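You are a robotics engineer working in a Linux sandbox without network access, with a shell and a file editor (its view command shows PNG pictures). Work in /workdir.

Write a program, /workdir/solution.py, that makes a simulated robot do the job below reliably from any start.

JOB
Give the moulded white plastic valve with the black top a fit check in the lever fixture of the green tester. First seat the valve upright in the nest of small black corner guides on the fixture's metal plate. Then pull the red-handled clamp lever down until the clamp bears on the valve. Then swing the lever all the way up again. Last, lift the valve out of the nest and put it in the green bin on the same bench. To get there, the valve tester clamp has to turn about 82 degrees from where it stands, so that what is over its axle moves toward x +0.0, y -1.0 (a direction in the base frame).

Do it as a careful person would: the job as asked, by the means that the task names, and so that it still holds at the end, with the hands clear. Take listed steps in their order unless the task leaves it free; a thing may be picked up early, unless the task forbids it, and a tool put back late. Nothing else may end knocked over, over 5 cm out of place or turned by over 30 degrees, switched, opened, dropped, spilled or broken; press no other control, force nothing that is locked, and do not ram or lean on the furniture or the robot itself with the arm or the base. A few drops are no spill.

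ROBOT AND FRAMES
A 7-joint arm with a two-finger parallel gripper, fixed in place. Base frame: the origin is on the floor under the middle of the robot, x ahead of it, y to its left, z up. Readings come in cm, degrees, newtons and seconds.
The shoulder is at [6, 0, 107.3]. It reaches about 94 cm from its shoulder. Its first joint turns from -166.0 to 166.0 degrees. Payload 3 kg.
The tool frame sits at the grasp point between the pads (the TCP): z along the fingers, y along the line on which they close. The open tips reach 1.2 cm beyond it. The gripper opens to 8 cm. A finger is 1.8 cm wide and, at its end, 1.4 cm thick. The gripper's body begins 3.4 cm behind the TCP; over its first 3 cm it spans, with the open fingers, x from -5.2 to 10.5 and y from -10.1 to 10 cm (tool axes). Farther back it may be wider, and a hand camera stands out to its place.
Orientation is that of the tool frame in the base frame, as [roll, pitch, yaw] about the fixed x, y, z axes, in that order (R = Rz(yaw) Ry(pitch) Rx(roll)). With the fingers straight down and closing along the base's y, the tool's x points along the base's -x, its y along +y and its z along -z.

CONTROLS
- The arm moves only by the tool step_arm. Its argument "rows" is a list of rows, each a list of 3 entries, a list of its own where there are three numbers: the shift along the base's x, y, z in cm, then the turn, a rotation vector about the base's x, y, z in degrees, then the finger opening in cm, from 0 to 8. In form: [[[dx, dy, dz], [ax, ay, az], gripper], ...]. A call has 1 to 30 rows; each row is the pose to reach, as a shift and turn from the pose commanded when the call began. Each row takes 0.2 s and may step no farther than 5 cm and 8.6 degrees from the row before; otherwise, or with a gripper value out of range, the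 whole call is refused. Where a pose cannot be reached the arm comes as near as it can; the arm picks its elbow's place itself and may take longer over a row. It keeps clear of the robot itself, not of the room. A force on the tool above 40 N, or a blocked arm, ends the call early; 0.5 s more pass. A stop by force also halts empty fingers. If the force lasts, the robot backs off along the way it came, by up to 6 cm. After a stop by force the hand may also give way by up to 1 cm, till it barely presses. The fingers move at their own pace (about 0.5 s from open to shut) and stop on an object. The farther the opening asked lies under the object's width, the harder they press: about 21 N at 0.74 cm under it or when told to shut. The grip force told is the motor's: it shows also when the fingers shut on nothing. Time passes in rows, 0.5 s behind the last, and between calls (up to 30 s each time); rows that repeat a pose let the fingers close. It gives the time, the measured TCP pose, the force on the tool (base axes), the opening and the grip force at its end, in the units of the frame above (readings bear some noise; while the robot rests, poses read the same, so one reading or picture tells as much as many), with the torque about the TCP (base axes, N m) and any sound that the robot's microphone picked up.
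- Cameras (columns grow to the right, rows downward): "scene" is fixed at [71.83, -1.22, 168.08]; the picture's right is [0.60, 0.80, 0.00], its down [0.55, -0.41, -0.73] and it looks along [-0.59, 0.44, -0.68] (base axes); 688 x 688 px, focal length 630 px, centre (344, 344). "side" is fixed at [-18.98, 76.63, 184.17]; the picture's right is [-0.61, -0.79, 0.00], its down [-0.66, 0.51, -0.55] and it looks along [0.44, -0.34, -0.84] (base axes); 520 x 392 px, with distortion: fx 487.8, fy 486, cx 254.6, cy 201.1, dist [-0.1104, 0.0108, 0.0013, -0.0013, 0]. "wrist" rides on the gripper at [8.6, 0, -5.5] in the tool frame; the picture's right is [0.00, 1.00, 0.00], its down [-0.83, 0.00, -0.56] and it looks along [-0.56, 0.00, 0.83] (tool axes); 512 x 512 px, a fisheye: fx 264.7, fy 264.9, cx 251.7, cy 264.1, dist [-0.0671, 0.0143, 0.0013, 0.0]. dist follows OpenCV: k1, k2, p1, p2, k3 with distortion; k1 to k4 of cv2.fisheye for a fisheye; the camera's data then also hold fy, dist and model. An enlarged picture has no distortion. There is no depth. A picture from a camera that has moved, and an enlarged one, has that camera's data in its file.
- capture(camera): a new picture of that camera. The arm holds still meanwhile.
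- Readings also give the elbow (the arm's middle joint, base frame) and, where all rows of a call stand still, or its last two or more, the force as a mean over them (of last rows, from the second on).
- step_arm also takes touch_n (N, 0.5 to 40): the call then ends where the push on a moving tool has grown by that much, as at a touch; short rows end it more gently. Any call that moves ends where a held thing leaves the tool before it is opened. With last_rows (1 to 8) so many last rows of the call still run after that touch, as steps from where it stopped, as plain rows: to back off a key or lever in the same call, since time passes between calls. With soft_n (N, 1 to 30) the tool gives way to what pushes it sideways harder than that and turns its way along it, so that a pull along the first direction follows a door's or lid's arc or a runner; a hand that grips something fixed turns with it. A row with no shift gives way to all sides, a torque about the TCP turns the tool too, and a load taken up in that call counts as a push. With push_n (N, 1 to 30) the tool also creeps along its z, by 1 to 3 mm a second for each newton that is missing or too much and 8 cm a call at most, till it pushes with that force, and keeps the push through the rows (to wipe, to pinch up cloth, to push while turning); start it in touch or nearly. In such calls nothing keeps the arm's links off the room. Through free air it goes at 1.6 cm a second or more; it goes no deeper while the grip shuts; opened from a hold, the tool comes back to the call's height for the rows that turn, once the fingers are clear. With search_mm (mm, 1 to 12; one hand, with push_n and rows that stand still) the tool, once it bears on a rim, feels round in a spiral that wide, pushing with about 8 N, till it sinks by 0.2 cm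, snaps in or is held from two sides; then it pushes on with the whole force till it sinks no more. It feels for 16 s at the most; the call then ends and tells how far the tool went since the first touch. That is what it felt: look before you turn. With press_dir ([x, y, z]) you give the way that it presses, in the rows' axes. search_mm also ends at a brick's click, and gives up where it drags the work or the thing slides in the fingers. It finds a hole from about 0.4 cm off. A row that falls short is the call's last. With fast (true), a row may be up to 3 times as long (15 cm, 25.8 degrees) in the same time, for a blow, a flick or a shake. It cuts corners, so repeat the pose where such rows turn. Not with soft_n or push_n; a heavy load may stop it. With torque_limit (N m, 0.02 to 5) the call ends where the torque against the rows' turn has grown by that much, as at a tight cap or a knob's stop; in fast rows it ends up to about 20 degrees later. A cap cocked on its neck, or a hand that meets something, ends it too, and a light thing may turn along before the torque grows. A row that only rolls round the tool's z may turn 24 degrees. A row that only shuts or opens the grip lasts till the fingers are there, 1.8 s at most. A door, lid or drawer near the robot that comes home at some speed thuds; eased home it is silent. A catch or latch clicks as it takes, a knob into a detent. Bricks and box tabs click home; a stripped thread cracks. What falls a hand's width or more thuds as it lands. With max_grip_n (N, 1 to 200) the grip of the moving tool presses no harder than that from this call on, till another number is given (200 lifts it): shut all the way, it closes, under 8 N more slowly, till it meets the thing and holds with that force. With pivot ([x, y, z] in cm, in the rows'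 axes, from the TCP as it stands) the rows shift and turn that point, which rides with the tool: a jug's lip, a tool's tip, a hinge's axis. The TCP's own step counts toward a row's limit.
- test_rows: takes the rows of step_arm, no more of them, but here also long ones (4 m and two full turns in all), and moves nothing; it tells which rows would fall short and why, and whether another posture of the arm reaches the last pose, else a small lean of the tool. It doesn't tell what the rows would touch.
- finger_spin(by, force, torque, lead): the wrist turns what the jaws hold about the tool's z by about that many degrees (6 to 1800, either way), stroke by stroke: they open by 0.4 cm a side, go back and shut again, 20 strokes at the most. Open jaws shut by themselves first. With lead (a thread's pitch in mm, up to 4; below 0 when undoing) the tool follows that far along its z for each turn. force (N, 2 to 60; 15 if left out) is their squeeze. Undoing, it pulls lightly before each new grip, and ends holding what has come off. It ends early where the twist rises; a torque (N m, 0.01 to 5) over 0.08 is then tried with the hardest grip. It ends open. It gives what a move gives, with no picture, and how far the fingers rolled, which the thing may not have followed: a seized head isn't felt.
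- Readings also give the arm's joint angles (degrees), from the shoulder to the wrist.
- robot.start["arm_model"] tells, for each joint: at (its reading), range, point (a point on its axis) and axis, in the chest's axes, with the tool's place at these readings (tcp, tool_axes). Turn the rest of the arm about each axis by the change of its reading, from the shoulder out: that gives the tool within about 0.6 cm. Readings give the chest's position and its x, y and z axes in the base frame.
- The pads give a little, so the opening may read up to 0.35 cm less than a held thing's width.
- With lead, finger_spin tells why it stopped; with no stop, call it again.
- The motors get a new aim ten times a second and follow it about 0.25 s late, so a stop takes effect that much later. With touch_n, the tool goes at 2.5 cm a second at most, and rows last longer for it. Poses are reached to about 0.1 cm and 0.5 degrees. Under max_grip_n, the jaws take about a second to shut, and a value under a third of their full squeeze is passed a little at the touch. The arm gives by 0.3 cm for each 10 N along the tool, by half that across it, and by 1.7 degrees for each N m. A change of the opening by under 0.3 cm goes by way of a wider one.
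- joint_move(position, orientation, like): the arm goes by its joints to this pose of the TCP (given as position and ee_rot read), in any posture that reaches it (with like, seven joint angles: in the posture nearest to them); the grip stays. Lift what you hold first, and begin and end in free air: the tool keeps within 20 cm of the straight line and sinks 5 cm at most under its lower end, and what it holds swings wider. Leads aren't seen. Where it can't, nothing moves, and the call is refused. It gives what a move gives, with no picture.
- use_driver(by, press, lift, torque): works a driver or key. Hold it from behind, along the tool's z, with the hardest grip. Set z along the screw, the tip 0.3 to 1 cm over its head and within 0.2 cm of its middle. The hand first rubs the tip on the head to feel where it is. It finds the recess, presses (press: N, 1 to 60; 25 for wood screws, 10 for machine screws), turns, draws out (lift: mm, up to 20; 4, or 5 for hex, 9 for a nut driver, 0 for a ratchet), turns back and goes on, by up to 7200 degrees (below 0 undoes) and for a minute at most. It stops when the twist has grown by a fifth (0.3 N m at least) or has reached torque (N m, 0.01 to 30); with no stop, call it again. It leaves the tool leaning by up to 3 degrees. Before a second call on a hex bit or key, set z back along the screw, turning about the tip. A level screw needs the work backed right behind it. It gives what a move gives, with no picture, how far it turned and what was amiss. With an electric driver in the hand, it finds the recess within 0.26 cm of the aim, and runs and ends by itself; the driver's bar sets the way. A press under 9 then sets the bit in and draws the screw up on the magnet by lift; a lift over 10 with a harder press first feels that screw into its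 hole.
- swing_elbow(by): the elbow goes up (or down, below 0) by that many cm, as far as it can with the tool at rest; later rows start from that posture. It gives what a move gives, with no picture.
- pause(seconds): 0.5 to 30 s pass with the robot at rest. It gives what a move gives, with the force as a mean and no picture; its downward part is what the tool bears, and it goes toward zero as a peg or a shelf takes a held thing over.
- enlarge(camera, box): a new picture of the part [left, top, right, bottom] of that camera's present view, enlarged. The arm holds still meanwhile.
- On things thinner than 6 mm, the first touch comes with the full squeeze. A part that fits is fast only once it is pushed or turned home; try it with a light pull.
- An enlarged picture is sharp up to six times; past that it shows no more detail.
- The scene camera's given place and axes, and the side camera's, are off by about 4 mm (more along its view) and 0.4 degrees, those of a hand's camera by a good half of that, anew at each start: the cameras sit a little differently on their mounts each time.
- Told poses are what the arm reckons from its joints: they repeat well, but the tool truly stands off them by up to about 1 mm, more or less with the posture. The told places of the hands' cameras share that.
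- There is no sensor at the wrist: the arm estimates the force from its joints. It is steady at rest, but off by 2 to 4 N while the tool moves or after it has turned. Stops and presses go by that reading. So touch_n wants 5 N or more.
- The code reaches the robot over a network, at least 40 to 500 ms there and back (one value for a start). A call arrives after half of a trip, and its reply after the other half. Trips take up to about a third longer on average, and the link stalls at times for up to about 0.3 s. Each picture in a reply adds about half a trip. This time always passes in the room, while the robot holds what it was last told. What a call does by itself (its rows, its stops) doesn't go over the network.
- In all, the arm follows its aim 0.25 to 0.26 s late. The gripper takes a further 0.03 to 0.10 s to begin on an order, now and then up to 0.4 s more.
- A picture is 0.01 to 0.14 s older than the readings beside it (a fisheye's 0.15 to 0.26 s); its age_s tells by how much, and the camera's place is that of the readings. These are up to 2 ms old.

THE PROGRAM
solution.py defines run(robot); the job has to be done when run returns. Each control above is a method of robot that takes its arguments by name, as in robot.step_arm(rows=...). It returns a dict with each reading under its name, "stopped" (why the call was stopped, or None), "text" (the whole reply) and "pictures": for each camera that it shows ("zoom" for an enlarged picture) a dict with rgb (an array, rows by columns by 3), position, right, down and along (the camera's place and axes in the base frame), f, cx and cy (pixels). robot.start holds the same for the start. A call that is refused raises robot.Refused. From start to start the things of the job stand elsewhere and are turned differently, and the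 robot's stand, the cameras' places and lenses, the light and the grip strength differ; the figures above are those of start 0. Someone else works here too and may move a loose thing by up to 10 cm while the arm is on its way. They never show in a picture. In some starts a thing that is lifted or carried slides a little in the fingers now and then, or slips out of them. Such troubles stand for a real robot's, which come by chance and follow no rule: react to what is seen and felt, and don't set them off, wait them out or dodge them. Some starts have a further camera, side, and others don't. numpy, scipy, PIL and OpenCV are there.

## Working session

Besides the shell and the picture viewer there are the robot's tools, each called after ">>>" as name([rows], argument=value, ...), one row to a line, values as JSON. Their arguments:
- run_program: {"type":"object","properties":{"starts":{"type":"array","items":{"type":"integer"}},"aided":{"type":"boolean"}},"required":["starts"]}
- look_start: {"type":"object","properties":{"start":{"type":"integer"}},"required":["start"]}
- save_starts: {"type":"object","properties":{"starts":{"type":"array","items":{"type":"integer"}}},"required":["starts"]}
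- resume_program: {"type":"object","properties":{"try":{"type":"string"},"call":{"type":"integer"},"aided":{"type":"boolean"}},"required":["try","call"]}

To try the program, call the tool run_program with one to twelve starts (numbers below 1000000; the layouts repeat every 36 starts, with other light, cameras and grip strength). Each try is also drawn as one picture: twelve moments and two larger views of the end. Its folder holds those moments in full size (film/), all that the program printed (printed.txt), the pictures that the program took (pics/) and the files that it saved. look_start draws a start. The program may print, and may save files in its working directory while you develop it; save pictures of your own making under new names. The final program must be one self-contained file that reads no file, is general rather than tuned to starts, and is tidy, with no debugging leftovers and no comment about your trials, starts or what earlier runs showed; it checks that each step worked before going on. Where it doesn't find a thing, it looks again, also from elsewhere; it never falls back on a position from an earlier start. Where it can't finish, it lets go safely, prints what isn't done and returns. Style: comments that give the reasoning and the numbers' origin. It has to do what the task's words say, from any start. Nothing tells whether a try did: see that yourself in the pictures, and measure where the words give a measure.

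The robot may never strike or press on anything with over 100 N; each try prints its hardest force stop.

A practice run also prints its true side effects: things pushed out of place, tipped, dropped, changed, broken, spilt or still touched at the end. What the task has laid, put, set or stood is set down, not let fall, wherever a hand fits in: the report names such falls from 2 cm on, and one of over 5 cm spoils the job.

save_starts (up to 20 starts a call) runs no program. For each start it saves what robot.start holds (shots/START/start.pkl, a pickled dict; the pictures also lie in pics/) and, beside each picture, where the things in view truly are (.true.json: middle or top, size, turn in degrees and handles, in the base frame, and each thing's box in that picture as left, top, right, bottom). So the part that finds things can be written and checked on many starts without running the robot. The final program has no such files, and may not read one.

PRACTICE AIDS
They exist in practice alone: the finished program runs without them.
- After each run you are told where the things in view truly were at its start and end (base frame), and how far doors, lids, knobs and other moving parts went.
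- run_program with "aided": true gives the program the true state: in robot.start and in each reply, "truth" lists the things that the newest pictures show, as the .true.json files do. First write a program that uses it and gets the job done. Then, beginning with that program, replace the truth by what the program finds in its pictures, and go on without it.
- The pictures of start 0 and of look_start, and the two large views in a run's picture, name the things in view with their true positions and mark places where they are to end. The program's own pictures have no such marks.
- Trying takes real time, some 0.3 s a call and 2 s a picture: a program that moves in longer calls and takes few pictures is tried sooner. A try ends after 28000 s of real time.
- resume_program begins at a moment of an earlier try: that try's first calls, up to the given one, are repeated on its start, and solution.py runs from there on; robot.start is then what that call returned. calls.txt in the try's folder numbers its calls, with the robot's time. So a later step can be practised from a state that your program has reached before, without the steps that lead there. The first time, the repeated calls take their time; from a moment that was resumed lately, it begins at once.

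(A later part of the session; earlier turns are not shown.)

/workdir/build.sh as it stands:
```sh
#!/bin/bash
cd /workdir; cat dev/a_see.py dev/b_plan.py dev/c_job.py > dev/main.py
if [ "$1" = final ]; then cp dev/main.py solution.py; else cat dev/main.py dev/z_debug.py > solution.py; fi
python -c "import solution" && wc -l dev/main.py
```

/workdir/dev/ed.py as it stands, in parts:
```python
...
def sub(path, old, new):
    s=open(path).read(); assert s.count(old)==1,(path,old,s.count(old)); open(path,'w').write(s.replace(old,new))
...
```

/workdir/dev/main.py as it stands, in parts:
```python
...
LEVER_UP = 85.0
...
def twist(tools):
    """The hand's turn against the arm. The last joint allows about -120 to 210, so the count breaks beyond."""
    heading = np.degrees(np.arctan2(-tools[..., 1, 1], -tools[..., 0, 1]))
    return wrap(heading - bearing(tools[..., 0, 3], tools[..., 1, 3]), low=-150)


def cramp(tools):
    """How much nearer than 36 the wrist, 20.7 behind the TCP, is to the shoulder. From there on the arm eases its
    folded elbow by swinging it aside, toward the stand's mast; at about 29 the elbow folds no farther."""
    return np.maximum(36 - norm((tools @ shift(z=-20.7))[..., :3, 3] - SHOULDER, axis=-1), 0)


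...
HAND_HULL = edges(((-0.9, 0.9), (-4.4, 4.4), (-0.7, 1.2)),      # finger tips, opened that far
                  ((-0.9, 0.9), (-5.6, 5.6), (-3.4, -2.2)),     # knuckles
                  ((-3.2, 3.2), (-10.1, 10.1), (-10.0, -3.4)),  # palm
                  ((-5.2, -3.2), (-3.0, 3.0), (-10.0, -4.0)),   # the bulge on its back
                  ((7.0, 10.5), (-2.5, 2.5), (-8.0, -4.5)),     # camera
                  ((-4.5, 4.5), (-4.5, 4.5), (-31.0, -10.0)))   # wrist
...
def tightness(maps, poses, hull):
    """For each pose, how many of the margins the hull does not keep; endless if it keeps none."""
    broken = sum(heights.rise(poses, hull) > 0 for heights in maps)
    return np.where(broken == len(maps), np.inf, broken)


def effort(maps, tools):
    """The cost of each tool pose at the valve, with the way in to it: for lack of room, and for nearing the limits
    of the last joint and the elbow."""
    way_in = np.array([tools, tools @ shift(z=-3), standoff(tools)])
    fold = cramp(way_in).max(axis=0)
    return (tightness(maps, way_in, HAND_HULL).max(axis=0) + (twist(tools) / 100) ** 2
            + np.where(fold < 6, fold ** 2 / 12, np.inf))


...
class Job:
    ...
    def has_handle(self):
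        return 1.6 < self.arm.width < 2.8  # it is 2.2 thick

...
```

```bash
cd /workdir && cat dev/c_job.py; cat dev/z_debug.py
```

```text
# ---------------------------------------------------------------- the job
STEPS = ["seat the valve in the nest", "pull the clamp down on it", "swing the lever up", "put the valve in the bin"]
# Places to look from, in the nest frame. The first shows the whole work area; the others are nearer its ends.
OUTLOOKS = [shift(8, -22, 32) @ hand(), shift(-4, -26, 24) @ hand(), shift(32, -26, 28) @ hand()]
AT_NEST = shift(0, -9, 15) @ hand(LEAN)  # all four guides are in view from here
GRIP_RADIUS = 18.3                       # from the lever's axle: the outer part of the red handle
ATTEMPTS = 12                            # for each move of the valve, regrips and slips included


def both_ways(pose):
    """Turned by half about its own z, the valve grips and fits alike, and the bin looks nearly alike."""
    return [pose, pose @ turn("z", 180)]


class Job:
    def __init__(self, robot):
        self.robot, self.arm = robot, Arm(robot)
        self.mount = self.arm.pose, View(robot.start["pictures"]["wrist"])
        self.bench = self.tint = None
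        self.valve = None      # its pose, while it is known to stand free
        self.grasp = None      # the tool's pose in its frame, while it is in the fingers
        self.angle = LEVER_UP  # the lever's, as last seen or felt
        self.barred = []       # tool poses that the arm has failed to get to
        self.done = 0          # how many of the steps

    # ------------------------------------------------ looking
    def view(self, picture, tint=None):
        return View(picture, self.bench and self.bench.spots(((-18, 55), (-36, 6)), 1), tint)

    def look(self, camera="wrist"):
        picture = self.robot.capture(camera=camera)["pictures"][camera]
        return self.view(picture, self.tint if camera == "wrist" else None)

    def zoom(self, point, radius):
        """The hand camera's enlarged picture of what lies within the radius of the point."""
        tool, camera = self.mount  # the camera rides on the tool, so its first picture serves to aim it
        point = apply(tool @ inv(self.arm.pose), np.array([point]))
        centre = np.ravel(camera.project(point))
        half = radius * camera.lens["f"] / norm(point - camera.position)
        box = np.clip(np.r_[centre - half, centre + half], 0, [camera.width, camera.height] * 2)
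        if min(box[2:] - box[:2]) < half:
            return self.look()
        return self.view(self.robot.enlarge(camera="wrist", box=[int(b) for b in box])["pictures"]["zoom"], self.tint)

    def find_fixture(self):
        """Roughly in the first pictures, then from above, then close up."""
        # The fixture faces the robot, give or take, and is within its reach.
        guesses = [shift(x, y, BENCH_Z + PLATE) @ turn("z", yaw) for x, y in grid((-84, 96), (-90, 90), 6)
                   for yaw in range(0, 360, 30)
                   if 40 < np.hypot(x - SHOULDER[0], y) < 90 and abs(wrap(bearing(x, y) - yaw)) < 80]
        views = [View(picture) for picture in self.robot.start["pictures"].values()]
        for swing in (-35, 70, None):
            nest, match = fit(TESTER, views, guesses, (4, 4, 0), (0, 0, 12), keep=60, penalty=0)
            if match > SEEN:
                break
            if swing is None:
                raise Trouble("the tester is not to be seen")
            # Swinging about the shoulder gives the hand camera a new view and takes the arm out of the others'.
            self.arm.follow(shift(*SHOULDER) @ turn("z", swing) @ shift(*-SHOULDER) @ self.arm.pose)
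            views = [self.look(camera) for camera in self.robot.start["pictures"]]
        self.bench = Bench(nest)
        if not self.arm.reaches(nest @ OUTLOOKS[0]):
            self.arm.unwind()
        for outlook in OUTLOOKS:
            self.look_from(outlook)
            if self.fit_nest(self.zoom(self.bench.nest[:3, 3], 14), slack=2.5):
                self.travel(self.bench.nest @ AT_NEST)
                if self.fit_nest(self.zoom(self.bench.nest[:3, 3], 11), slack=1.0):
                    return
        raise Trouble("the nest is not to be seen")

    def fit_nest(self, view, slack):
        guesses = [self.bench.nest @ shift(x, y) @ turn("z", yaw * slack)
                   for x, y in grid((-slack, slack), (-slack, slack), slack / 4) for yaw in (-2, 0, 2)]
        nest, match = fit(NEST, [view], guesses, (0.3, 0.3, 0), (0, 0, 2), keep=6, rounds=12)
        if match > SEEN:
            self.bench.nest = nest
        return match > SEEN

    def outlooks(self, pose):
        """The nearest to this pose first."""
        return sorted(OUTLOOKS, key=lambda outlook: norm(between(pose, self.bench.nest @ outlook)[0][:2]))

    def look_from(self, outlook):
        """Much bare bench is in view from there, so this picture also gives the tint for the close ones."""
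        self.travel(self.bench.nest @ outlook)
        self.tint = None
        view = self.look()
        self.tint = view.tint
        return view

    def find_loose_things(self, view):
        """From above, where little hides them. One that is much out of view keeps the place where it was last seen."""
        settle = partial(self.bench.confine, area=WORK_AREA)
        for name, shape, step, yaws in (("bin", BIN, 5, range(0, 360, 45)), ("cuff", CUFF, 2, [0])):
            guesses = [shift(*spot) @ turn("z", yaw) for spot in self.bench.spots(WORK_AREA, step) for yaw in yaws]
            pose, _ = fit(shape, [view], guesses, (step / 2, step / 2, 0), (0, 0, 15), settle, keep=8, rounds=6)
            pose, match = fit(shape, [view], both_ways(pose), (1, 1, 0), (0, 0, 4), settle, rounds=8)
            if match > (SEEN if getattr(self.bench, name) is None else 0.65):
                setattr(self.bench, name, pose)

    def track_loose_things(self, view):
        """Someone may push the bin or the cuff by up to 10 cm. On the way only parts of them are in view, so a new
        place must show 500 pixels of the thing's colour, little else, and a quarter more of it than the old place.
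        A shift under 3 may be the scene camera's own error."""
        for name, shape in (("bin", BIN), ("cuff", CUFF)):
            old = getattr(self.bench, name)
            if old is None:
                continue
            guesses = [moved(old, (x, y, 0)) for x, y in grid((-10, 10), (-10, 10), 2.5) if np.hypot(x, y) < 11]
            new, _ = fit(shape, [view], guesses, (1.2, 1.2, 0), (0, 0, 3), keep=4, rounds=6)
            score = agreement(shape, [view], [new])[0, 0]
            before, after = agreement(shape, [view], [old, new], penalty=0)[0]
            if (score > max(500 / view.lens["f"] ** 2, 0.8 * after) and after > 1.25 * before
                    and not near(old, new, 3, 180) and inside((inv(self.bench.nest) @ new)[:2, 3], WORK_AREA)):
                setattr(self.bench, name, new)

    def sight_valve(self, point):
        """Look closely for the valve about this point; how well it matches."""
        views, floors = [self.zoom(point, 9)], self.bench.floors()

        def settle(poses):
            return floors.settle(self.bench.confine(poses, VALVE_AREA))

        # A valve that is not where it was expected draws the fit toward it; the search then starts anew from there.
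        for _ in range(3):
            guesses = np.vstack([shift(point[0] + x, point[1] + y) @ RESTS for x, y in grid((-2, 2), (-2, 2), 2)])
            valve, match = fit(VALVE, views, guesses, (1, 1, 0), (0, 0, 12), settle, keep=30)
            if norm(valve[:2, 3] - point[:2]) < 2:
                break
            point = valve[:3, 3]
        # It may also lean on something; that is believed only if it explains the picture clearly better.
        leaning, leaning_match = fit(VALVE, views, both_ways(valve), (0.7, 0.7, 0), (15, 15, 10), settle)
        if leaning_match > match + 0.1:
            valve, match = leaning, leaning_match
        self.valve = valve if match > SEEN else None
        return match

    def search_valve(self):
        """From each outlook in turn, look closely at the three places where most cream and black meet. A poor match
        serves only if no good one turns up."""
        spots, found = self.bench.spots(VALVE_AREA, 1) + (0, 0, FOOT), []
        spots = spots[~inside(apply(inv(self.bench.nest), spots)[:, :2], ((10, 60), (-10, 5)))]  # the tester is black
        for outlook in self.outlooks(self.arm.pose):
            view = self.look_from(outlook)
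            self.find_loose_things(view)
            # The blur is about the coil's half width in pixels, as seen from there.
            cream, black = (cv2.GaussianBlur(view.evidence[name].clip(0), (0, 0), 10) for name in ("cream", "gloss"))
            ranked = spots[np.argsort(-view.read(np.minimum(cream, black), spots[None])[0])]
            for _ in range(3):
                found.append((self.sight_valve(ranked[0]), self.valve))
                if found[-1][0] > 0.5:
                    return
                ranked = ranked[norm(ranked - ranked[0], axis=1) > 8]
        _, self.valve = max(found, key=lambda item: item[0])
        if self.valve is None:
            raise Trouble("the valve is not to be seen")

    def check_grasp(self, view):
        """The valve may slide or swing between the pads. Its coil is as dark as they are, which blunts the fit, so
        a change is believed only if it matches clearly better than any shift within the camera's own error."""
        tool = self.arm.pose
        expected = tool @ inv(self.grasp)
        _, to_beat = fit(VALVE, [view], both_ways(expected), (0.1, 0.1, 0.1), (0, 0, 0), rounds=6)
        valve, match = fit(VALVE, [view], both_ways(expected), (0.5, 0.2, 0.5), (0, 8, 0), axes=tool[:3, :3])
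        if match > max(0.7, to_beat + 0.1):
            valve = min(both_ways(valve), key=lambda pose: norm(between(pose, expected)[1]))
            aside = between(valve, expected)[0] @ tool[:3, 1]  # the pads keep it centred between them
            self.grasp = inv(moved(valve, aside * tool[:3, 1])) @ tool

    def seated(self):
        """Seen from where the nest was measured, so that the camera's own error drops out: upright, along the
        nest, and within the 0.8 of play that the guides leave it."""
        seat = self.bench.nest @ shift(z=FOOT)
        self.travel(self.bench.nest @ AT_NEST)
        return self.sight_valve(seat[:3, 3]) > SEEN and any(near(self.valve, pose, 0.7, 8) for pose in both_ways(seat))

    def binned(self):
        """Seen from above, with the hand clear: its centre is within the walls and under the rim."""
        self.search_valve()
        return inside((inv(self.bench.bin) @ self.valve)[:3, 3], ((-6, 6), (-9, 9), (0, 5)))

    # ------------------------------------------------ choosing how to take the valve and where to put it
    def nest_places(self):
        """Poses for the valve, each with a cost."""
        return [(0, pose) for pose in both_ways(self.bench.nest @ shift(z=FOOT))]

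    def bin_places(self):
        return [(abs(y), self.bench.bin @ shift(0, y, BIN_FLOOR[2] + FOOT) @ turn("z", yaw))
                for y in (0, -2.5, 2.5) for yaw in range(0, 360, 20)]

    def free_places(self, rest=np.eye(4)):
        """Resting like this on the bench or the plate's front; each costs what it takes to stand it up from there."""
        bench = self.bench
        spots = np.vstack([bench.spots(((-12, 37), (-26, -19)), 7), bench.spots(((-5, 5), (-8, -8)), 5)])
        if bench.bin is not None:
            spots = spots[~inside(apply(inv(bench.bin), spots)[:, :2], BIN_FLOOR[:2])]
        places = np.array([shift(*spot) @ turn("z", yaw) @ rest for spot in spots for yaw in range(0, 360, 30)])
        places, maps = bench.floors().settle(places), bench.maps()
        grasps = cheapest([item for item in GRASPS if serves(item[1], rest) and serves(item[1], np.eye(4))], 8)
        costs = np.min([cost + effort(maps, places @ grasp) for cost, grasp in grasps], axis=0)
        return list(zip(costs + norm(places[:, :2, 3] - self.arm.pose[:2, 3], axis=1) / 20, places))

    def best_places(self, places, grasp, tool, maps):
        """The six cheapest places that have room for the valve and the hand. The farther the hand has to turn from
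        `tool`, the longer the valve is in the air."""
        costs, places = map(np.array, zip(*places))
        costs = (costs + tightness(maps, raised(places, MARGINS[0] + 0.5), VALVE_HULL) + effort(maps, places @ grasp)
                 + abs(twist(places @ grasp) - twist(tool)) / 100)
        return cheapest(zip(costs, places), 6)

    def choose_grasp(self, places):
        """The cheapest grasp that has room and is within reach, both at the valve and at one of the places, and
        the pose in which the hand comes in to it; both in the valve's frame."""
        maps, choices = self.bench.maps(), []
        for cost, grasp in GRASPS:
            picks = np.array([moved(self.valve @ grasp, 0, (0, 0, skew)) for skew in SKEWS])
            free = [not any(near(pick, pose, 2, 10) for pose in self.barred) for pick in picks]
            costs = np.where(free, cost + effort(maps, picks) + abs(SKEWS) / 4, np.inf)
            for cost, pick in cheapest(zip(costs, picks), 1):
                choices += [(cost + more, grasp, pick, place @ grasp)
                            for more, place in self.best_places(places, grasp, pick, maps)]
        for _, grasp, pick, put in cheapest(choices, 80):
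            if self.arm.reaches(standoff(pick), pick, way_out(pick)[1], way_out(put)[1], put, standoff(put)):
                return grasp, inv(self.valve) @ pick
        return None

    def choose_place(self, places):
        """The same for the valve as it sits in the fingers now."""
        for _, place in self.best_places(places, self.grasp, self.arm.pose, self.bench.maps()):
            put = place @ self.grasp
            if self.arm.reaches(way_out(put)[1], put, standoff(put)):
                return place
        return None

    # ------------------------------------------------ moving the valve
    def travel(self, pose):
        """With the hand empty; False if the arm fell short."""
        arm = self.arm
        arm.opening = OPEN
        if near(arm.pose, pose, 0.3, 1) or arm.follow(*self.bench.route(arm.pose, pose, HAND_HULL, self.valve)):
            return True
        if arm.stopped:
            raise Trouble(f"something is in the arm's way ({arm.stopped})")
        return False

    def holding(self):
        return self.grasp is not None and 2.4 < self.arm.width < 4.8  # the coil or the body, any way round

    def pick(self, grasp, approach):
        """False if the valve is not where it was taken to be, or the fingers did not get it."""
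        arm, expected = self.arm, self.valve
        if not self.travel(standoff(expected @ approach)):
            self.barred.append(expected @ approach)
            return False
        if self.sight_valve(expected[:3, 3]) <= SEEN:
            return False
        valve = min(both_ways(self.valve), key=lambda pose: norm(between(pose, expected)[1]))
        if not near(valve, expected, 1.2, 15):
            return False
        self.valve = None
        if arm.follow(standoff(valve @ approach), valve @ approach, step=1.0, touch_n=10):
            arm.fingers(0)
            self.grasp = grasp
        else:
            self.barred.append(valve @ approach)
        if self.holding() and arm.follow(*way_out(arm.pose)) and self.holding():
            return True
        self.let_go()
        return False

    def carry(self, places):
        """Take the valve to one of the places and lower it till it stands there. The way is made in legs of about
        12 cm, with a look after each; False if the valve is lost, or no place is left to go to."""
        arm = self.arm
        for _ in range(16):
            place = self.choose_place(places()) if self.holding() else None
            if place is None:
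                return False
            put = place @ self.grasp
            low, over = way_out(put)
            if near(arm.pose, over, 0.6, 3):
                # The foot meets its support 1.2 below `low`; a touch sooner than that is something else.
                if arm.follow(over, low, step=1.0, touch_n=8):
                    arm.feel(raised(put, -1.2), force=6)
                if near(arm.pose, put, 1.3, 5):
                    return self.holding()
                arm.follow(over)
            else:
                route = self.bench.route(arm.pose, over, load(self.grasp))
                if not arm.follow(*(route[:9] if len(route) > 12 else route)):
                    return False
            if self.holding():
                close, wide = self.look(), self.look("scene")
                self.check_grasp(close)
                self.track_loose_things(close.without_hand())
                self.track_loose_things(wide)
        return False

    def let_go(self):
        """Open the hand and draw it back; a valve still in it is first lowered onto what is under it."""
        arm = self.arm
        if self.holding():
            drop = self.bench.floors().rise(arm.pose @ inv(self.grasp), VALVE_HULL)
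            if drop < -1.4:
                arm.feel(raised(arm.pose, drop - 1), force=6)
            self.valve = arm.pose @ inv(self.grasp)
        self.grasp = None
        arm.fingers(OPEN)
        arm.follow(standoff(arm.pose))

    def bring(self, places, arrived):
        """Move the valve till it has been set down in one of the places, not dropped there, and is seen to stay."""
        for attempt in range(ATTEMPTS):
            if self.valve is None:
                self.search_valve()
            # Where no one grasp serves both ends, the valve is stood up at a free place and taken anew. Where there
            # is no room even for that, it is first moved there as it lies.
            as_it_lies = partial(self.free_places, RESTS[np.argmax(RESTS[:, 2, :3] @ self.valve[2, :3])])
            for goal in (places, self.free_places, as_it_lies):
                plan = self.choose_grasp(goal())
                if plan:
                    break
            if not plan:  # it may have been seen wrongly, so look again, from one side and the other
                self.travel(self.bench.nest @ self.outlooks(self.valve)[attempt % 2])
                self.sight_valve(self.valve[:3, 3])
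            elif self.pick(*plan):
                placed = self.carry(goal)
                if not placed and not self.carry(self.free_places):
                    self.carry(as_it_lies)
                self.let_go()
                if placed and goal is places and arrived():
                    return
        raise Trouble("the hand cannot take the valve, or cannot get it to its place")

    # ------------------------------------------------ working the lever
    def on_handle(self, angle, radius=GRIP_RADIUS, aside=0.0):
        """The fingers pinch the handle from its sides and let it turn between the pads. While the lever is up, a
        lean of 30 keeps the wrist from under the shelf; less of it, lower down, folds the arm less."""
        point = (lever(angle) @ shift(aside, -radius))[:3, 3]
        return self.bench.nest @ shift(*point) @ hand(np.interp(angle, (0, LEVER_UP), (22, 30)))

    def off_handle(self):
        return moved(self.on_handle(self.angle) @ shift(z=-5), -3 * self.bench.nest[:3, 1])

    def sight_lever(self):
        """The cameras' errors come to 5 degrees of the lever, so they overrule what is known only by more than 7."""
        angles = np.arange(-5, 95, 0.5)
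        poses = [self.bench.nest @ lever(angle) for angle in angles]
        scores, matches = agreement(HANDLE, [self.look(), self.look("scene")], poses)
        best = scores.argmax()
        if matches[best] > SEEN and abs(angles[best] - self.angle) > 7:
            self.angle = angles[best]

    def has_handle(self):
        return 1.6 < self.arm.width < 2.8  # it is 2.2 thick

    def take_handle(self):
        if self.travel(self.off_handle()):
            self.sight_lever()
            if self.arm.follow(self.off_handle(), self.on_handle(self.angle), step=1.0, touch_n=10):
                self.arm.fingers(0, squeeze=20)  # light enough for the handle to turn between the pads

    def leave_handle(self):
        self.arm.fingers(OPEN)
        self.arm.follow(self.off_handle())
        self.sight_lever()

    def feel_lever(self):
        """Note the lever's angle from where the hand is; the hand's place and the force in the lever's frame."""
        _, y, z = (inv(self.bench.nest @ PIVOT) @ self.arm.pose)[:3, 3]
        self.angle = np.degrees(np.arctan2(z, -y))
        frame = self.bench.nest @ lever(self.angle)
        return (inv(frame) @ self.arm.pose)[:3, 3], self.arm.force @ frame[:3, :3]

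    def arc(self, by):
        """The way on by so many degrees. The axle is known to some millimetres only, so each arc begins where the
        hand is and yields to the strain on it: 0.02 cm per N, the arm's own give, beyond the reading's 4 N error."""
        place, force = self.feel_lever()
        aside, inward, _ = place + 0.02 * (force - np.clip(force, -4, 4))
        return [self.on_handle(self.angle + a, -inward, aside) for a in np.linspace(0, by, int(abs(by) / 4) + 2)[1:]]

    def swing(self, end):
        """Swing the lever toward this angle till it is stopped; False if the handle is lost or nothing stops it."""
        way = np.sign(end - LEVER_UP / 2)
        for _ in range(25):
            _, force = self.feel_lever()
            left = way * (end - self.angle)
            if not self.has_handle() or left < -5:
                return False
            if way * force[2] < -8:  # more than the reading's error and the lever's friction together
                self.arm.rest(1.0)
                return True
            # The last 3 degrees go one at a time: against a stop, each adds about 7 N.
            self.arm.follow(*self.arc(way * np.clip(left - 3, 1, 18)), touch_n=25)
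        return False

    def work_lever(self, end):
        """True if the lever has met a stop within 4 degrees of this angle."""
        for _ in range(3):
            if not self.has_handle():
                self.take_handle()
            if self.swing(end):
                return abs(self.angle - end) < 4
            self.leave_handle()
        return False

    def lower_lever(self):
        return self.work_lever(0)  # the clamp meets the valve's top with the lever about level

    def raise_lever(self):
        for _ in range(2):
            stopped = self.work_lever(LEVER_UP)
            self.leave_handle()
            if stopped and self.angle > LEVER_UP - 4:
                return
        raise Trouble("the lever does not go all the way up")

    # ------------------------------------------------ the steps in their order
    def check_fit(self):
        """The clamp has borne on the valve if it was stopped there, and the valve was seated before and after."""
        for _ in range(3):
            self.done = 0
            self.bring(self.nest_places, self.seated)
            self.done = 1
            bore = self.lower_lever()
            self.done += bore
            self.raise_lever()
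            if self.seated() and bore:
                self.done = 3
                return
        raise Trouble("the clamp does not come down on the valve")

    def store_valve(self):
        for outlook in OUTLOOKS if self.bench.bin is None else self.outlooks(self.bench.bin):
            self.find_loose_things(self.look_from(outlook))
            if self.bench.bin is not None:
                self.bring(self.bin_places, self.binned)
                self.done = 4
                return
        raise Trouble("the bin is not to be seen")


def run(robot):
    job = Job(robot)
    try:
        job.find_fixture()
        job.check_fit()
        job.store_valve()
    except (Trouble, robot.Refused) as why:
        print(f"Stopped: {why}. Not done: {'; '.join(STEPS[job.done:])}.")
        if job.arm.opening < OPEN:
            job.let_go()


# ======== debug tail
import pickle, time
np.set_printoptions(precision=1, suppress=True)
_LOG, _T, _S, _P = [], {}, {"clock": 0}, []
def _say(*a, loud=False):
    line = "%5.0f " % _S["clock"] + " ".join(("%.2f" % x if isinstance(x, (float, np.floating)) else str(x)) for x in a)
    _P.append(line)
    if loud: print(line)
class _Spy:
    def __init__(s, r): 
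        s.r, s.Refused, s.start = r, r.Refused, r.start
        if r.start.get("clock", 0) > 1:
            s.start = dict(r.pause(seconds=.5), pictures={c: r.capture(camera=c)["pictures"][c] for c in ("scene", "wrist")})
        s.see(s.start)
    def see(s, r):
        _S["clock"] = r.get("clock", _S["clock"]); _S["text"] = r.get("text", "")
        for t in r.get("truth", []):
            if t.get("centre", [0, 0, 0])[2] < 125: _T[t["name"]] = t
    def __getattr__(s, n):
        def call(**k):
            r = getattr(s.r, n)(**k); s.see(r); j = _S.get("job")
            if n in ("capture", "enlarge"):
                import sys; tag = [f for f in (sys._getframe(i).f_code.co_name for i in range(2, 5)) if f not in ("w", "look", "zoom")][0]
                _LOG.append(dict(tag=tag, pics=r["pictures"], T=dict(_T), tool=j.arm.pose, tint=j.tint, grasp=j.grasp, clock=_S["clock"],
                                 bench=j.bench and (j.bench.nest, j.bench.bin, j.bench.cuff), valve=j.valve))
            elif n == "test_rows":
                if r.get("would fall short"): _say("  short", str(r["would fall short"])[:110])
            elif r.get("stopped") and "changed by" not in r["stopped"]: _say("STOP", r["stopped"][:60], np.array(r["position"]), loud=True)
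            return r
        return call
def _loc(j, p):
    if p is None: return None
    l = inv(j.bench.nest) @ p
    return "%s yaw %.0f tilt %.0f" % (l[:3, 3], np.degrees(np.arctan2(l[1, 0], l[0, 0])), np.degrees(np.arccos(np.clip(l[2, 2], -1, 1))))
def _err(p, name, key="centre", sym=180):
    t = _T.get(name)
    if not t or p is None: return ""
    return "err %s %.0f" % ((p[:3, 3] - t[key])[:2], (np.degrees(np.arctan2(p[1, 0], p[0, 0])) - t["yaw"] + sym / 2) % sym - sym / 2) + (" ttilt %s" % t["tilt"] if t.get("tilt") else "")
def _wrap(name, after):
    f = getattr(Job, name)
    def w(j, *a, **k):
        _S["q"] = []; _S["g"] = j.grasp
        r = f(j, *a, **k); after(j, r, *a); return r
    setattr(Job, name, w)
_fit = fit
def fit(*a, **k):
    r = _fit(*a, **k); _S.setdefault("q", []).append(round(float(r[1]), 2)); _S["fit"] = r[0]; return r
def _g(g):
    z = g[:3, 2]; side = np.degrees(np.arctan2(-g[1, 1], -g[0, 1])); zl = turn("z", -side)[:3, :3] @ z
    return "side %.0f lean %.0f at %s" % (side, np.degrees(np.arctan2(zl[1], -zl[2])), g[:3, 3])
def _held(j, r, *a):
    t = _T.get("solenoid valve"); c = inv(j.arm.pose); f = min(both_ways(_S["fit"]), key=lambda p: norm(between(p, j.arm.pose @ inv(j.grasp))[1]))
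    _say("held", _S["q"], "fit", (c @ f)[:3, 3], _g(inv(f) @ j.arm.pose)[:18], "true", t and apply(c, np.array([t["centre"]]))[0], t and t["tilt"], "tcp", _loc(j, j.arm.pose)[:20], "ADOPTED" if j.grasp is not _S["g"] else "", loud=j.grasp is not _S["g"])
def _loose(j, r, *a):
    b = j.bench; now = (b.bin, b.cuff); old = _S.get("loose", (None, None)); _S["loose"] = now
    mv = any(o is not None and norm(between(o, n)[0]) > 1.5 for o, n in zip(old, now))
    if mv or len(_S["q"]) == 4 or any(o is not n for o, n in zip(old, now)):
        _say("loose", _S["q"], "bin", _loc(j, b.bin), _err(b.bin, "parts bin", sym=360), "cuff", b.cuff is not None and (inv(b.nest) @ b.cuff)[:2, 3], "MOVED" * mv, loud=mv)
_wrap("fit_nest", lambda j, r, *a: _say("nest", _S["q"], _err(j.bench.nest, "valve tester nest", "top", 360)))
_wrap("find_loose_things", _loose); _wrap("track_loose_things", _loose)
_wrap("sight_valve", lambda j, r, *a: _say("valve", _S["q"], _loc(j, j.valve), _err(j.valve, "solenoid valve"), loud=j.valve is None or j.valve[2, 2] < .99))
_wrap("check_grasp", _held)
_wrap("choose_grasp", lambda j, r, *a: _say("grasp", r is not None and (_g(r[0]), round(twist(j.valve @ r[1])), "skew", round(norm(between(*r)[1]))), len(a[0]), loud=r is not None and ("lean 14 " not in _g(r[0]) or not near(*r, 1, 1))))
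_wrap("pick", lambda j, r, *a: _say("pick", r, j.arm.width, j.arm.joints.round(), cramp(j.arm.pose), loud=not r))
_wrap("carry", lambda j, r, *a: _say("carry", r, j.arm.width, _loc(j, j.arm.pose)[:22], j.arm.force, loud=not r))
_wrap("sight_lever", lambda j, r, *a: _say("lever", j.angle, _T.get("valve tester clamp", {}).get("now")))
_wrap("arc", lambda j, r, *a: _say("  arc", j.angle, a[0], *j.feel_lever(), j.arm.width))
_wrap("swing", lambda j, r, *a: _say("swing", r, j.angle, j.feel_lever()[1], j.arm.width, j.arm.joints.round(), loud=not r))
_wrap("seated", lambda j, r, *a: _say("seated", r, loud=not r))
_wrap("binned", lambda j, r, *a: _say("binned", r, loud=not r))
_follow = Arm.follow
def _f(a, *w, **k):
    r = _follow(a, *w, **k)
    if not r and not a.stopped: _say("SHORT", a.joints.round(), _S["text"][:0], between(a.pose, w[-1])[0], loud=True)
    return r
Arm.follow = _f
_wrap("look_from", lambda j, r, *a: _say("joints", j.arm.joints.round()))
_init, _run = Job.__init__, run
def _newinit(j, r): _S["job"] = j; _init(j, r)
Job.__init__ = _newinit
def run(robot):
    t = time.process_time()
    try: _run(_Spy(robot))
    finally:
        _say("cpu", time.process_time() - t)
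        pickle.dump(_LOG, open("log.pkl", "wb")); open("trace.txt", "w").write("\n".join(_P) + "\n")
```

```bash
cd /workdir && ls runs | tail -30; cat runs/022_*/trace.txt | cut -c1-170 | grep -v "held\|  arc" | head -120
```

```text
018_start25
018_start26
018_start33
018_start4
018_start71
019_start1
019_start10
019_start11
019_start14
019_start15
019_start16
019_start25
019_start26
019_start3
019_start7
019_start8
019_start9
020_start14
021_start1
021_start11
021_start14
021_start18
021_start19
021_start20
021_start22
021_start23
021_start27
021_start30
022_start1
023_start27
  181 joints [112. -28. -39. 122. -18.  81.  -7.]
  181 nest [0.66] err [-0.4 -0.7] 1
  187 nest [0.62] err [-0.2 -0.6] -0
  192 joints [113. -26. -42. 120. -18.  81. -13.]
  192 loose [0.81, 0.81, 0.77, 0.77] bin [ 47.9 -19.4  -2. ] yaw -123 tilt 0 err [-1.1 -1. ] 0 cuff [ -2.2 -24.9] 
  192 valve [0.63, 0.65] [ 10.1 -24.7  -0.4] yaw -21 tilt 90 err [-0.4 -0.5] 1 ttilt 90
  192 grasp ('side 180 lean 44 at [0.  0.5 2. ]', -138, 'skew', 30) 2
  207 valve [0.61, 0.62] [ 10.2 -24.1  -0.4] yaw 159 tilt 90 err [-0.3  0.1] 1 ttilt 90
  215 pick True 3.26 [137. -50. -85. 158.  72. -13.  46.] 3.15
  218   short row 3, 4, 5, 6 (row 3: joint 1 at its end (1 is at the shoulder); short by 7.9 cm and 42.0 degrees; another po
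  218 carry False 3.26 [ 18.5 -27.8   3.7] ya [-2.2  0.  -3.5]
  245 carry True 3.22 [ 21.9 -26.    4.5] ya [ 0.5 -1.1 -0.8]
  247   short row 5, 6, 7 (row 5: joint 1 at its end (1 is at the shoulder); short by 16.1 cm and 43.0 degrees; another post
  247 grasp ('side 180 lean 28 at [0.  0.  1.5]', -45, 'skew', 0) 2
  250 valve [0.79, 0.78] [ 22.4 -25.9   1.3] yaw 92 tilt 0 err [-0.4 -0.1] 1
  258 pick True 3.18 [130.  14. -82. 146. -29.  14.  75.] 0.00
  265 SHORT [164.  34. -87. 152.  63.  14.  -8.]  [-8.6  3.9  0.6]
  265 carry False 3.18 [  8.7 -21.1   6.5] ya [-1.   0.5  0.4]
  265   short row 3 (row 3: joint 1 at its end (1 is at the shoulder); short by 3.1 cm and 0.0 degrees; another posture of t
  265   short row 3 (row 3: the arm would meet the robot's body; short by 1.5 cm and 0.0 degrees; another posture of the arm
  274 carry True 3.18 [ 16.  -19.    2.8] ya [-0.6  1.4  1.1]
  277 grasp ('side 180 lean 14 at [0.  0.  1.5]', 4, 'skew', 0) 2
  279 valve [0.79, 0.79] [ 16.  -18.9   1.3] yaw 149 tilt 0 err [-0.2 -0.3] -1
  286 pick True 3.18 [138.  29. -80. 138.  56.  34. -42.] 0.00
  310 carry True 3.18 [-0.  -0.   4.8] yaw - [ 0.4 -0.7  0.8]
  315 valve [0.82, 0.82] [-0.1  0.   3.3] yaw -178 tilt 0 err [-0.1 -0.3] 2
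  315 seated True
  320 lever 85.00 85.00
  350 swing True -1.93 [ 2.1 -3.   9.8] 2.18 [116.   3. -39. 143.  27.  15. -38.]
  371 swing True 85.16 [  1.4  -1.5 -11. ] 2.18 [116.  14. -41. 104.  25.  38. -28.]
  373 lever 85.16 85.00
  378 valve [0.83, 0.83] [-0.1  0.   3.3] yaw -178 tilt 0 err [-0.1 -0.3] 2
  378 seated True
  387 joints [101.   9. -66. 102.   8.  74. -57.]
  387 loose [0.89, 0.89, 0.83, 0.83] bin [ 49.  -19.7  -2. ] yaw 57 tilt 0 err [ 0.1 -1.3] -180 cuff [ -2.3 -24.9] 
  387 grasp ('side 180 lean 14 at [0.  0.  1.5]', 14, 'skew', 0) 54
  398 valve [0.8, 0.8] [-0.   0.2  3.3] yaw -178 tilt 0 err [-0.  -0.2] 2
  408 pick False 5.99 [114.  12. -39. 118.  18.  40. -28.] 0.00
  414 joints [109. -25. -39. 120. -16.  80. -15.]
  414 loose [0.82, 0.82, 0.74, 0.74] bin [ 48.2 -18.9  -2. ] yaw -119 tilt 0 err [-0.8 -0.5] 4 cuff [ -2.2 -24.9] 
  414 valve [0.81, 0.81] [-0.4 -0.7  3.3] yaw -176 tilt 0 err [-0.3 -0.4] 1
  414 grasp ('side 180 lean 14 at [0.  0.  1.5]', 16, 'skew', 0) 54
  423 valve [0.79, 0.79] [-0.2 -0.5  3.3] yaw -176 tilt 0 err [-0.1 -0.2] 2
  430 pick True 3.18 [112.  21. -36. 118.  29.  34. -37.] 0.00
  434 carry False 0.00 [ -0.  -11.8   7.8] ya [ 0.2 -0.2  0.1]
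  434 carry False 0.00 [ -0.  -11.8   7.8] ya [ 0.2 -0.2  0.1]
  434 carry False 0.00 [ -0.  -11.8   7.8] ya [ 0.2 -0.2  0.1]
  441 joints [107. -24. -38. 120. -15.  80. -15.]
  441 loose [0.81, 0.81, 0.77, 0.78] bin [ 48.  -19.3  -2. ] yaw -122 tilt 0 err [-1.  -0.9] 1 cuff [ -2.2 -24.9] 
  441 valve [0.69, 0.7] [-0.7 -6.9  3.3] yaw -180 tilt 0 err [-0.3 -0.4] -2
  441 grasp ('side 180 lean 14 at [0.  0.  1.5]', 13, 'skew', 0) 54
  449 valve [0.74, 0.74] [-0.5 -6.6  3.3] yaw -178 tilt 0 err [-0.2 -0.2] -0
  457 pick True 3.18 [115.  11. -39. 132.  22.  28. -32.] 0.00
  490 carry True 3.18 [ 47.9 -19.3   3. ] ya [ 0.5 -0.4  1.6]
  497 joints [ 92.   7. -57. 102.   6.  75. -56.]
  497 loose [0.76, 0.77, 0.84, 0.84] bin [ 49.  -19.7  -2. ] yaw 58 tilt 0 err [ 0.1 -1.3] -180 cuff [ -2.3 -24.8] 
  497 valve [0.69, 0.7] [ 47.8 -19.4   1.6] yaw 137 tilt 0 err [-0.3 -0.3] -1
  497 binned True
  497 cpu 65.63
```

```bash
cd /workdir && grep -h "joints" runs/021_*/trace.txt | head -60; cat dev/ed.py
```

```text
    9 joints [ 92. -21. -25. 121.  -9.  78. -15.]
   20 joints [ 91. -21. -25. 121.  -8.  78. -21.]
  137 joints [105.  11. -72. 102.  11.  75. -59.]
  175 joints [114. -26. -42. 120. -18.  81. -13.]
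   10 joints [ 78. -11. -11. 113.  -2.  78. -20.]
   22 joints [ 80.  -9. -14. 111.  -2.  78. -24.]
  134 joints [ 70.  14. -30.  91.   7.  77. -52.]
  154 joints [ 86.  -9. -20. 111.  -3.  78. -23.]
  202 joints [ 64.  13. -24.  91.   5.  77. -51.]
   10 joints [ 95. -20. -28. 119.  -9.  78. -18.]
   15 joints [ 96. -31. -18. 142. -10.  68.  -5.]
   24 joints [ 84.   6. -48. 101.   5.  74. -53.]
    8 joints [ 79. -19. -14. 121.  -5.  78. -22.]
   19 joints [ 78. -18. -14. 120.  -4.  78. -24.]
   52 joints [ 86. -32.  -9. 143.  -5.  68. -10.]
  151 joints [ 95. -20. -28. 120. -10.  79. -19.]
  190 joints [ 90. -20. -24. 120.  -8.  78. -21.]
   10 joints [ 65. -19.  -2. 122.  -1.  78. -24.]
   21 joints [ 65. -18.  -3. 120.  -1.  78. -27.]
   61 joints [ 73. -31.   2. 144.   1.  68. -15.]
  177 joints [ -1.   5.  41. 102.  -4.  74. -48.]
  232 joints [-23.  10.  66. 101.  -9.  75. -44.]
    8 joints [ 59. -18.   3. 121.   1.  78. -26.]
   20 joints [ 60. -17.   2. 119.   0.  78. -28.]
  134 joints [ 43.   6.  -4. 100.   0.  75. -51.]
  185 joints [ 40.   6.  -0.  99.   0.  75. -51.]
    9 joints [ 46. -15.  11. 117.   3.  77. -31.]
   20 joints [ 44. -14.  12. 116.   3.  78. -36.]
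  126 joints [ 41.  12.  -6.  92.   1.  76. -55.]
  171 joints [ 40.  12.  -5.  91.   1.  77. -55.]
   10 joints [ 27. -18.  23. 119.   8.  78.   4.]
   21 joints [ 26. -18.  23. 119.   8.  78.   1.]
  134 joints [-58.  34. 125. 117. -27.  84.  30.]
  172 joints [-65.  29. 129. 118. -23.  82.  26.]
    8 joints [ 11. -14.   1. 116.   0.  78. -31.]
   20 joints [ 10. -10.   1. 112.   0.  78. -34.]
  137 joints [-20.  17.  13.  86.  -4.  78. -52.]
  164 joints [-14. -11.  22. 112.   4.  78. -38.]
    9 joints [-53. -24.  13. 125.   5.  78. -38.]
   21 joints [-54. -21.  13. 123.   5.  78. -42.]
  146 joints [-34.   9. -27.  97.   4.  76. -61.]
  198 joints [-37.   8. -24.  97.   3.  76. -61.]
A,B,C,Z='/workdir/dev/a_see.py','/workdir/dev/b_plan.py','/workdir/dev/c_job.py','/workdir/dev/z_debug.py'
def sub(path, old, new):
    s=open(path).read(); assert s.count(old)==1,(path,old,s.count(old)); open(path,'w').write(s.replace(old,new))
def cut(path, a, b, new):
    s=open(path).read(); i=s.index(a); j=s.index(b,i); open(path,'w').write(s[:i]+new+s[j:])
```

```bash
cd /workdir && ls runs/022_start1; awk '$0 ~ /./' runs/022_start1/calls.txt | cut -c1-220 | awk 'NR>1' | grep -n " 39[0-9]\.\| 40[0-9]\." | head -20; cat runs/022_start1/printed.txt | tail -20
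```

```text
calls.txt
film
film.png
log.pkl
pics
printed.txt
solution.py
trace.txt
231:232 393.9 s step_arm
232:233 397.7 s step_arm
233:234 397.8 s enlarge
234:235 402.7 s step_arm
235:236 403.8 s step_arm
236:237 405.0 s step_arm
237:238 406.2 s step_arm
238:239 407.6 s step_arm
  192 valve [0.63, 0.65] [ 10.1 -24.7  -0.4] yaw -21 tilt 90 err [-0.4 -0.5] 1 ttilt 90
  192 grasp ('side 180 lean 44 at [0.  0.5 2. ]', -138, 'skew', 30) 2
  207 valve [0.61, 0.62] [ 10.2 -24.1  -0.4] yaw 159 tilt 90 err [-0.3  0.1] 1 ttilt 90
  218 held [0.45, 0.85] fit [1.8 0.1 2.9] side 180 lean 50 a true [1.8 0.3 2.5] 78 tcp [ 18.5 -27.8   3.7]  ADOPTED
  218 carry False 3.26 [ 18.5 -27.8   3.7] ya [-2.2  0.  -3.5]
  247 grasp ('side 180 lean 28 at [0.  0.  1.5]', -45, 'skew', 0) 2
  265 SHORT [164.  34. -87. 152.  63.  14.  -8.]  [-8.6  3.9  0.6]
  265 carry False 3.18 [  8.7 -21.1   6.5] ya [-1.   0.5  0.4]
  408 pick False 5.99 [114.  12. -39. 118.  18.  40. -28.] 0.00
  434 STOP stopped in row 10: the held thing left the tool; the command [19.8 50.6 94.8]
  434 carry False 0.00 [ -0.  -11.8   7.8] ya [ 0.2 -0.2  0.1]
  434 carry False 0.00 [ -0.  -11.8   7.8] ya [ 0.2 -0.2  0.1]
  434 carry False 0.00 [ -0.  -11.8   7.8] ya [ 0.2 -0.2  0.1]
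```

```bash
cd /workdir/dev && python - <<'E'
from ed import *
sub(C,'''ATTEMPTS = 12 ''','''LEVER_SLACK = 6                          # how far the felt angle may be off: 1.9 cm at that radius
ATTEMPTS = 12 ''')
sub(C,'if not self.has_handle() or left < -5:','if not self.has_handle() or left < -LEVER_SLACK:')
sub(C,'"""True if the lever has met a stop within 4 degrees of this angle."""','"""True if the lever has met a stop at about this angle."""')
sub(C,'return abs(self.angle - end) < 4','return abs(self.angle - end) < LEVER_SLACK')
sub(C,'if stopped and self.angle > LEVER_UP - 4:','if stopped and self.angle > LEVER_UP - LEVER_SLACK:')
sub(B,'''    fold = cramp(way_in).max(axis=0)
    return (tightness(maps, way_in, HAND_HULL).max(axis=0) + (twist(tools) / 100) ** 2
            + np.where(fold < 6, fold ** 2 / 12, np.inf))''','''    fold, twists = cramp(way_in).max(axis=0), twist(tools)
    return (tightness(maps, way_in, HAND_HULL).max(axis=0) + np.where(fold < 6, fold ** 2 / 12, np.inf)
            + (twists / 100) ** 2 + np.maximum(-110 - twists, 0) / 5)''')
E
cd .. && ./build.sh
```

```text
1056 dev/main.py
```

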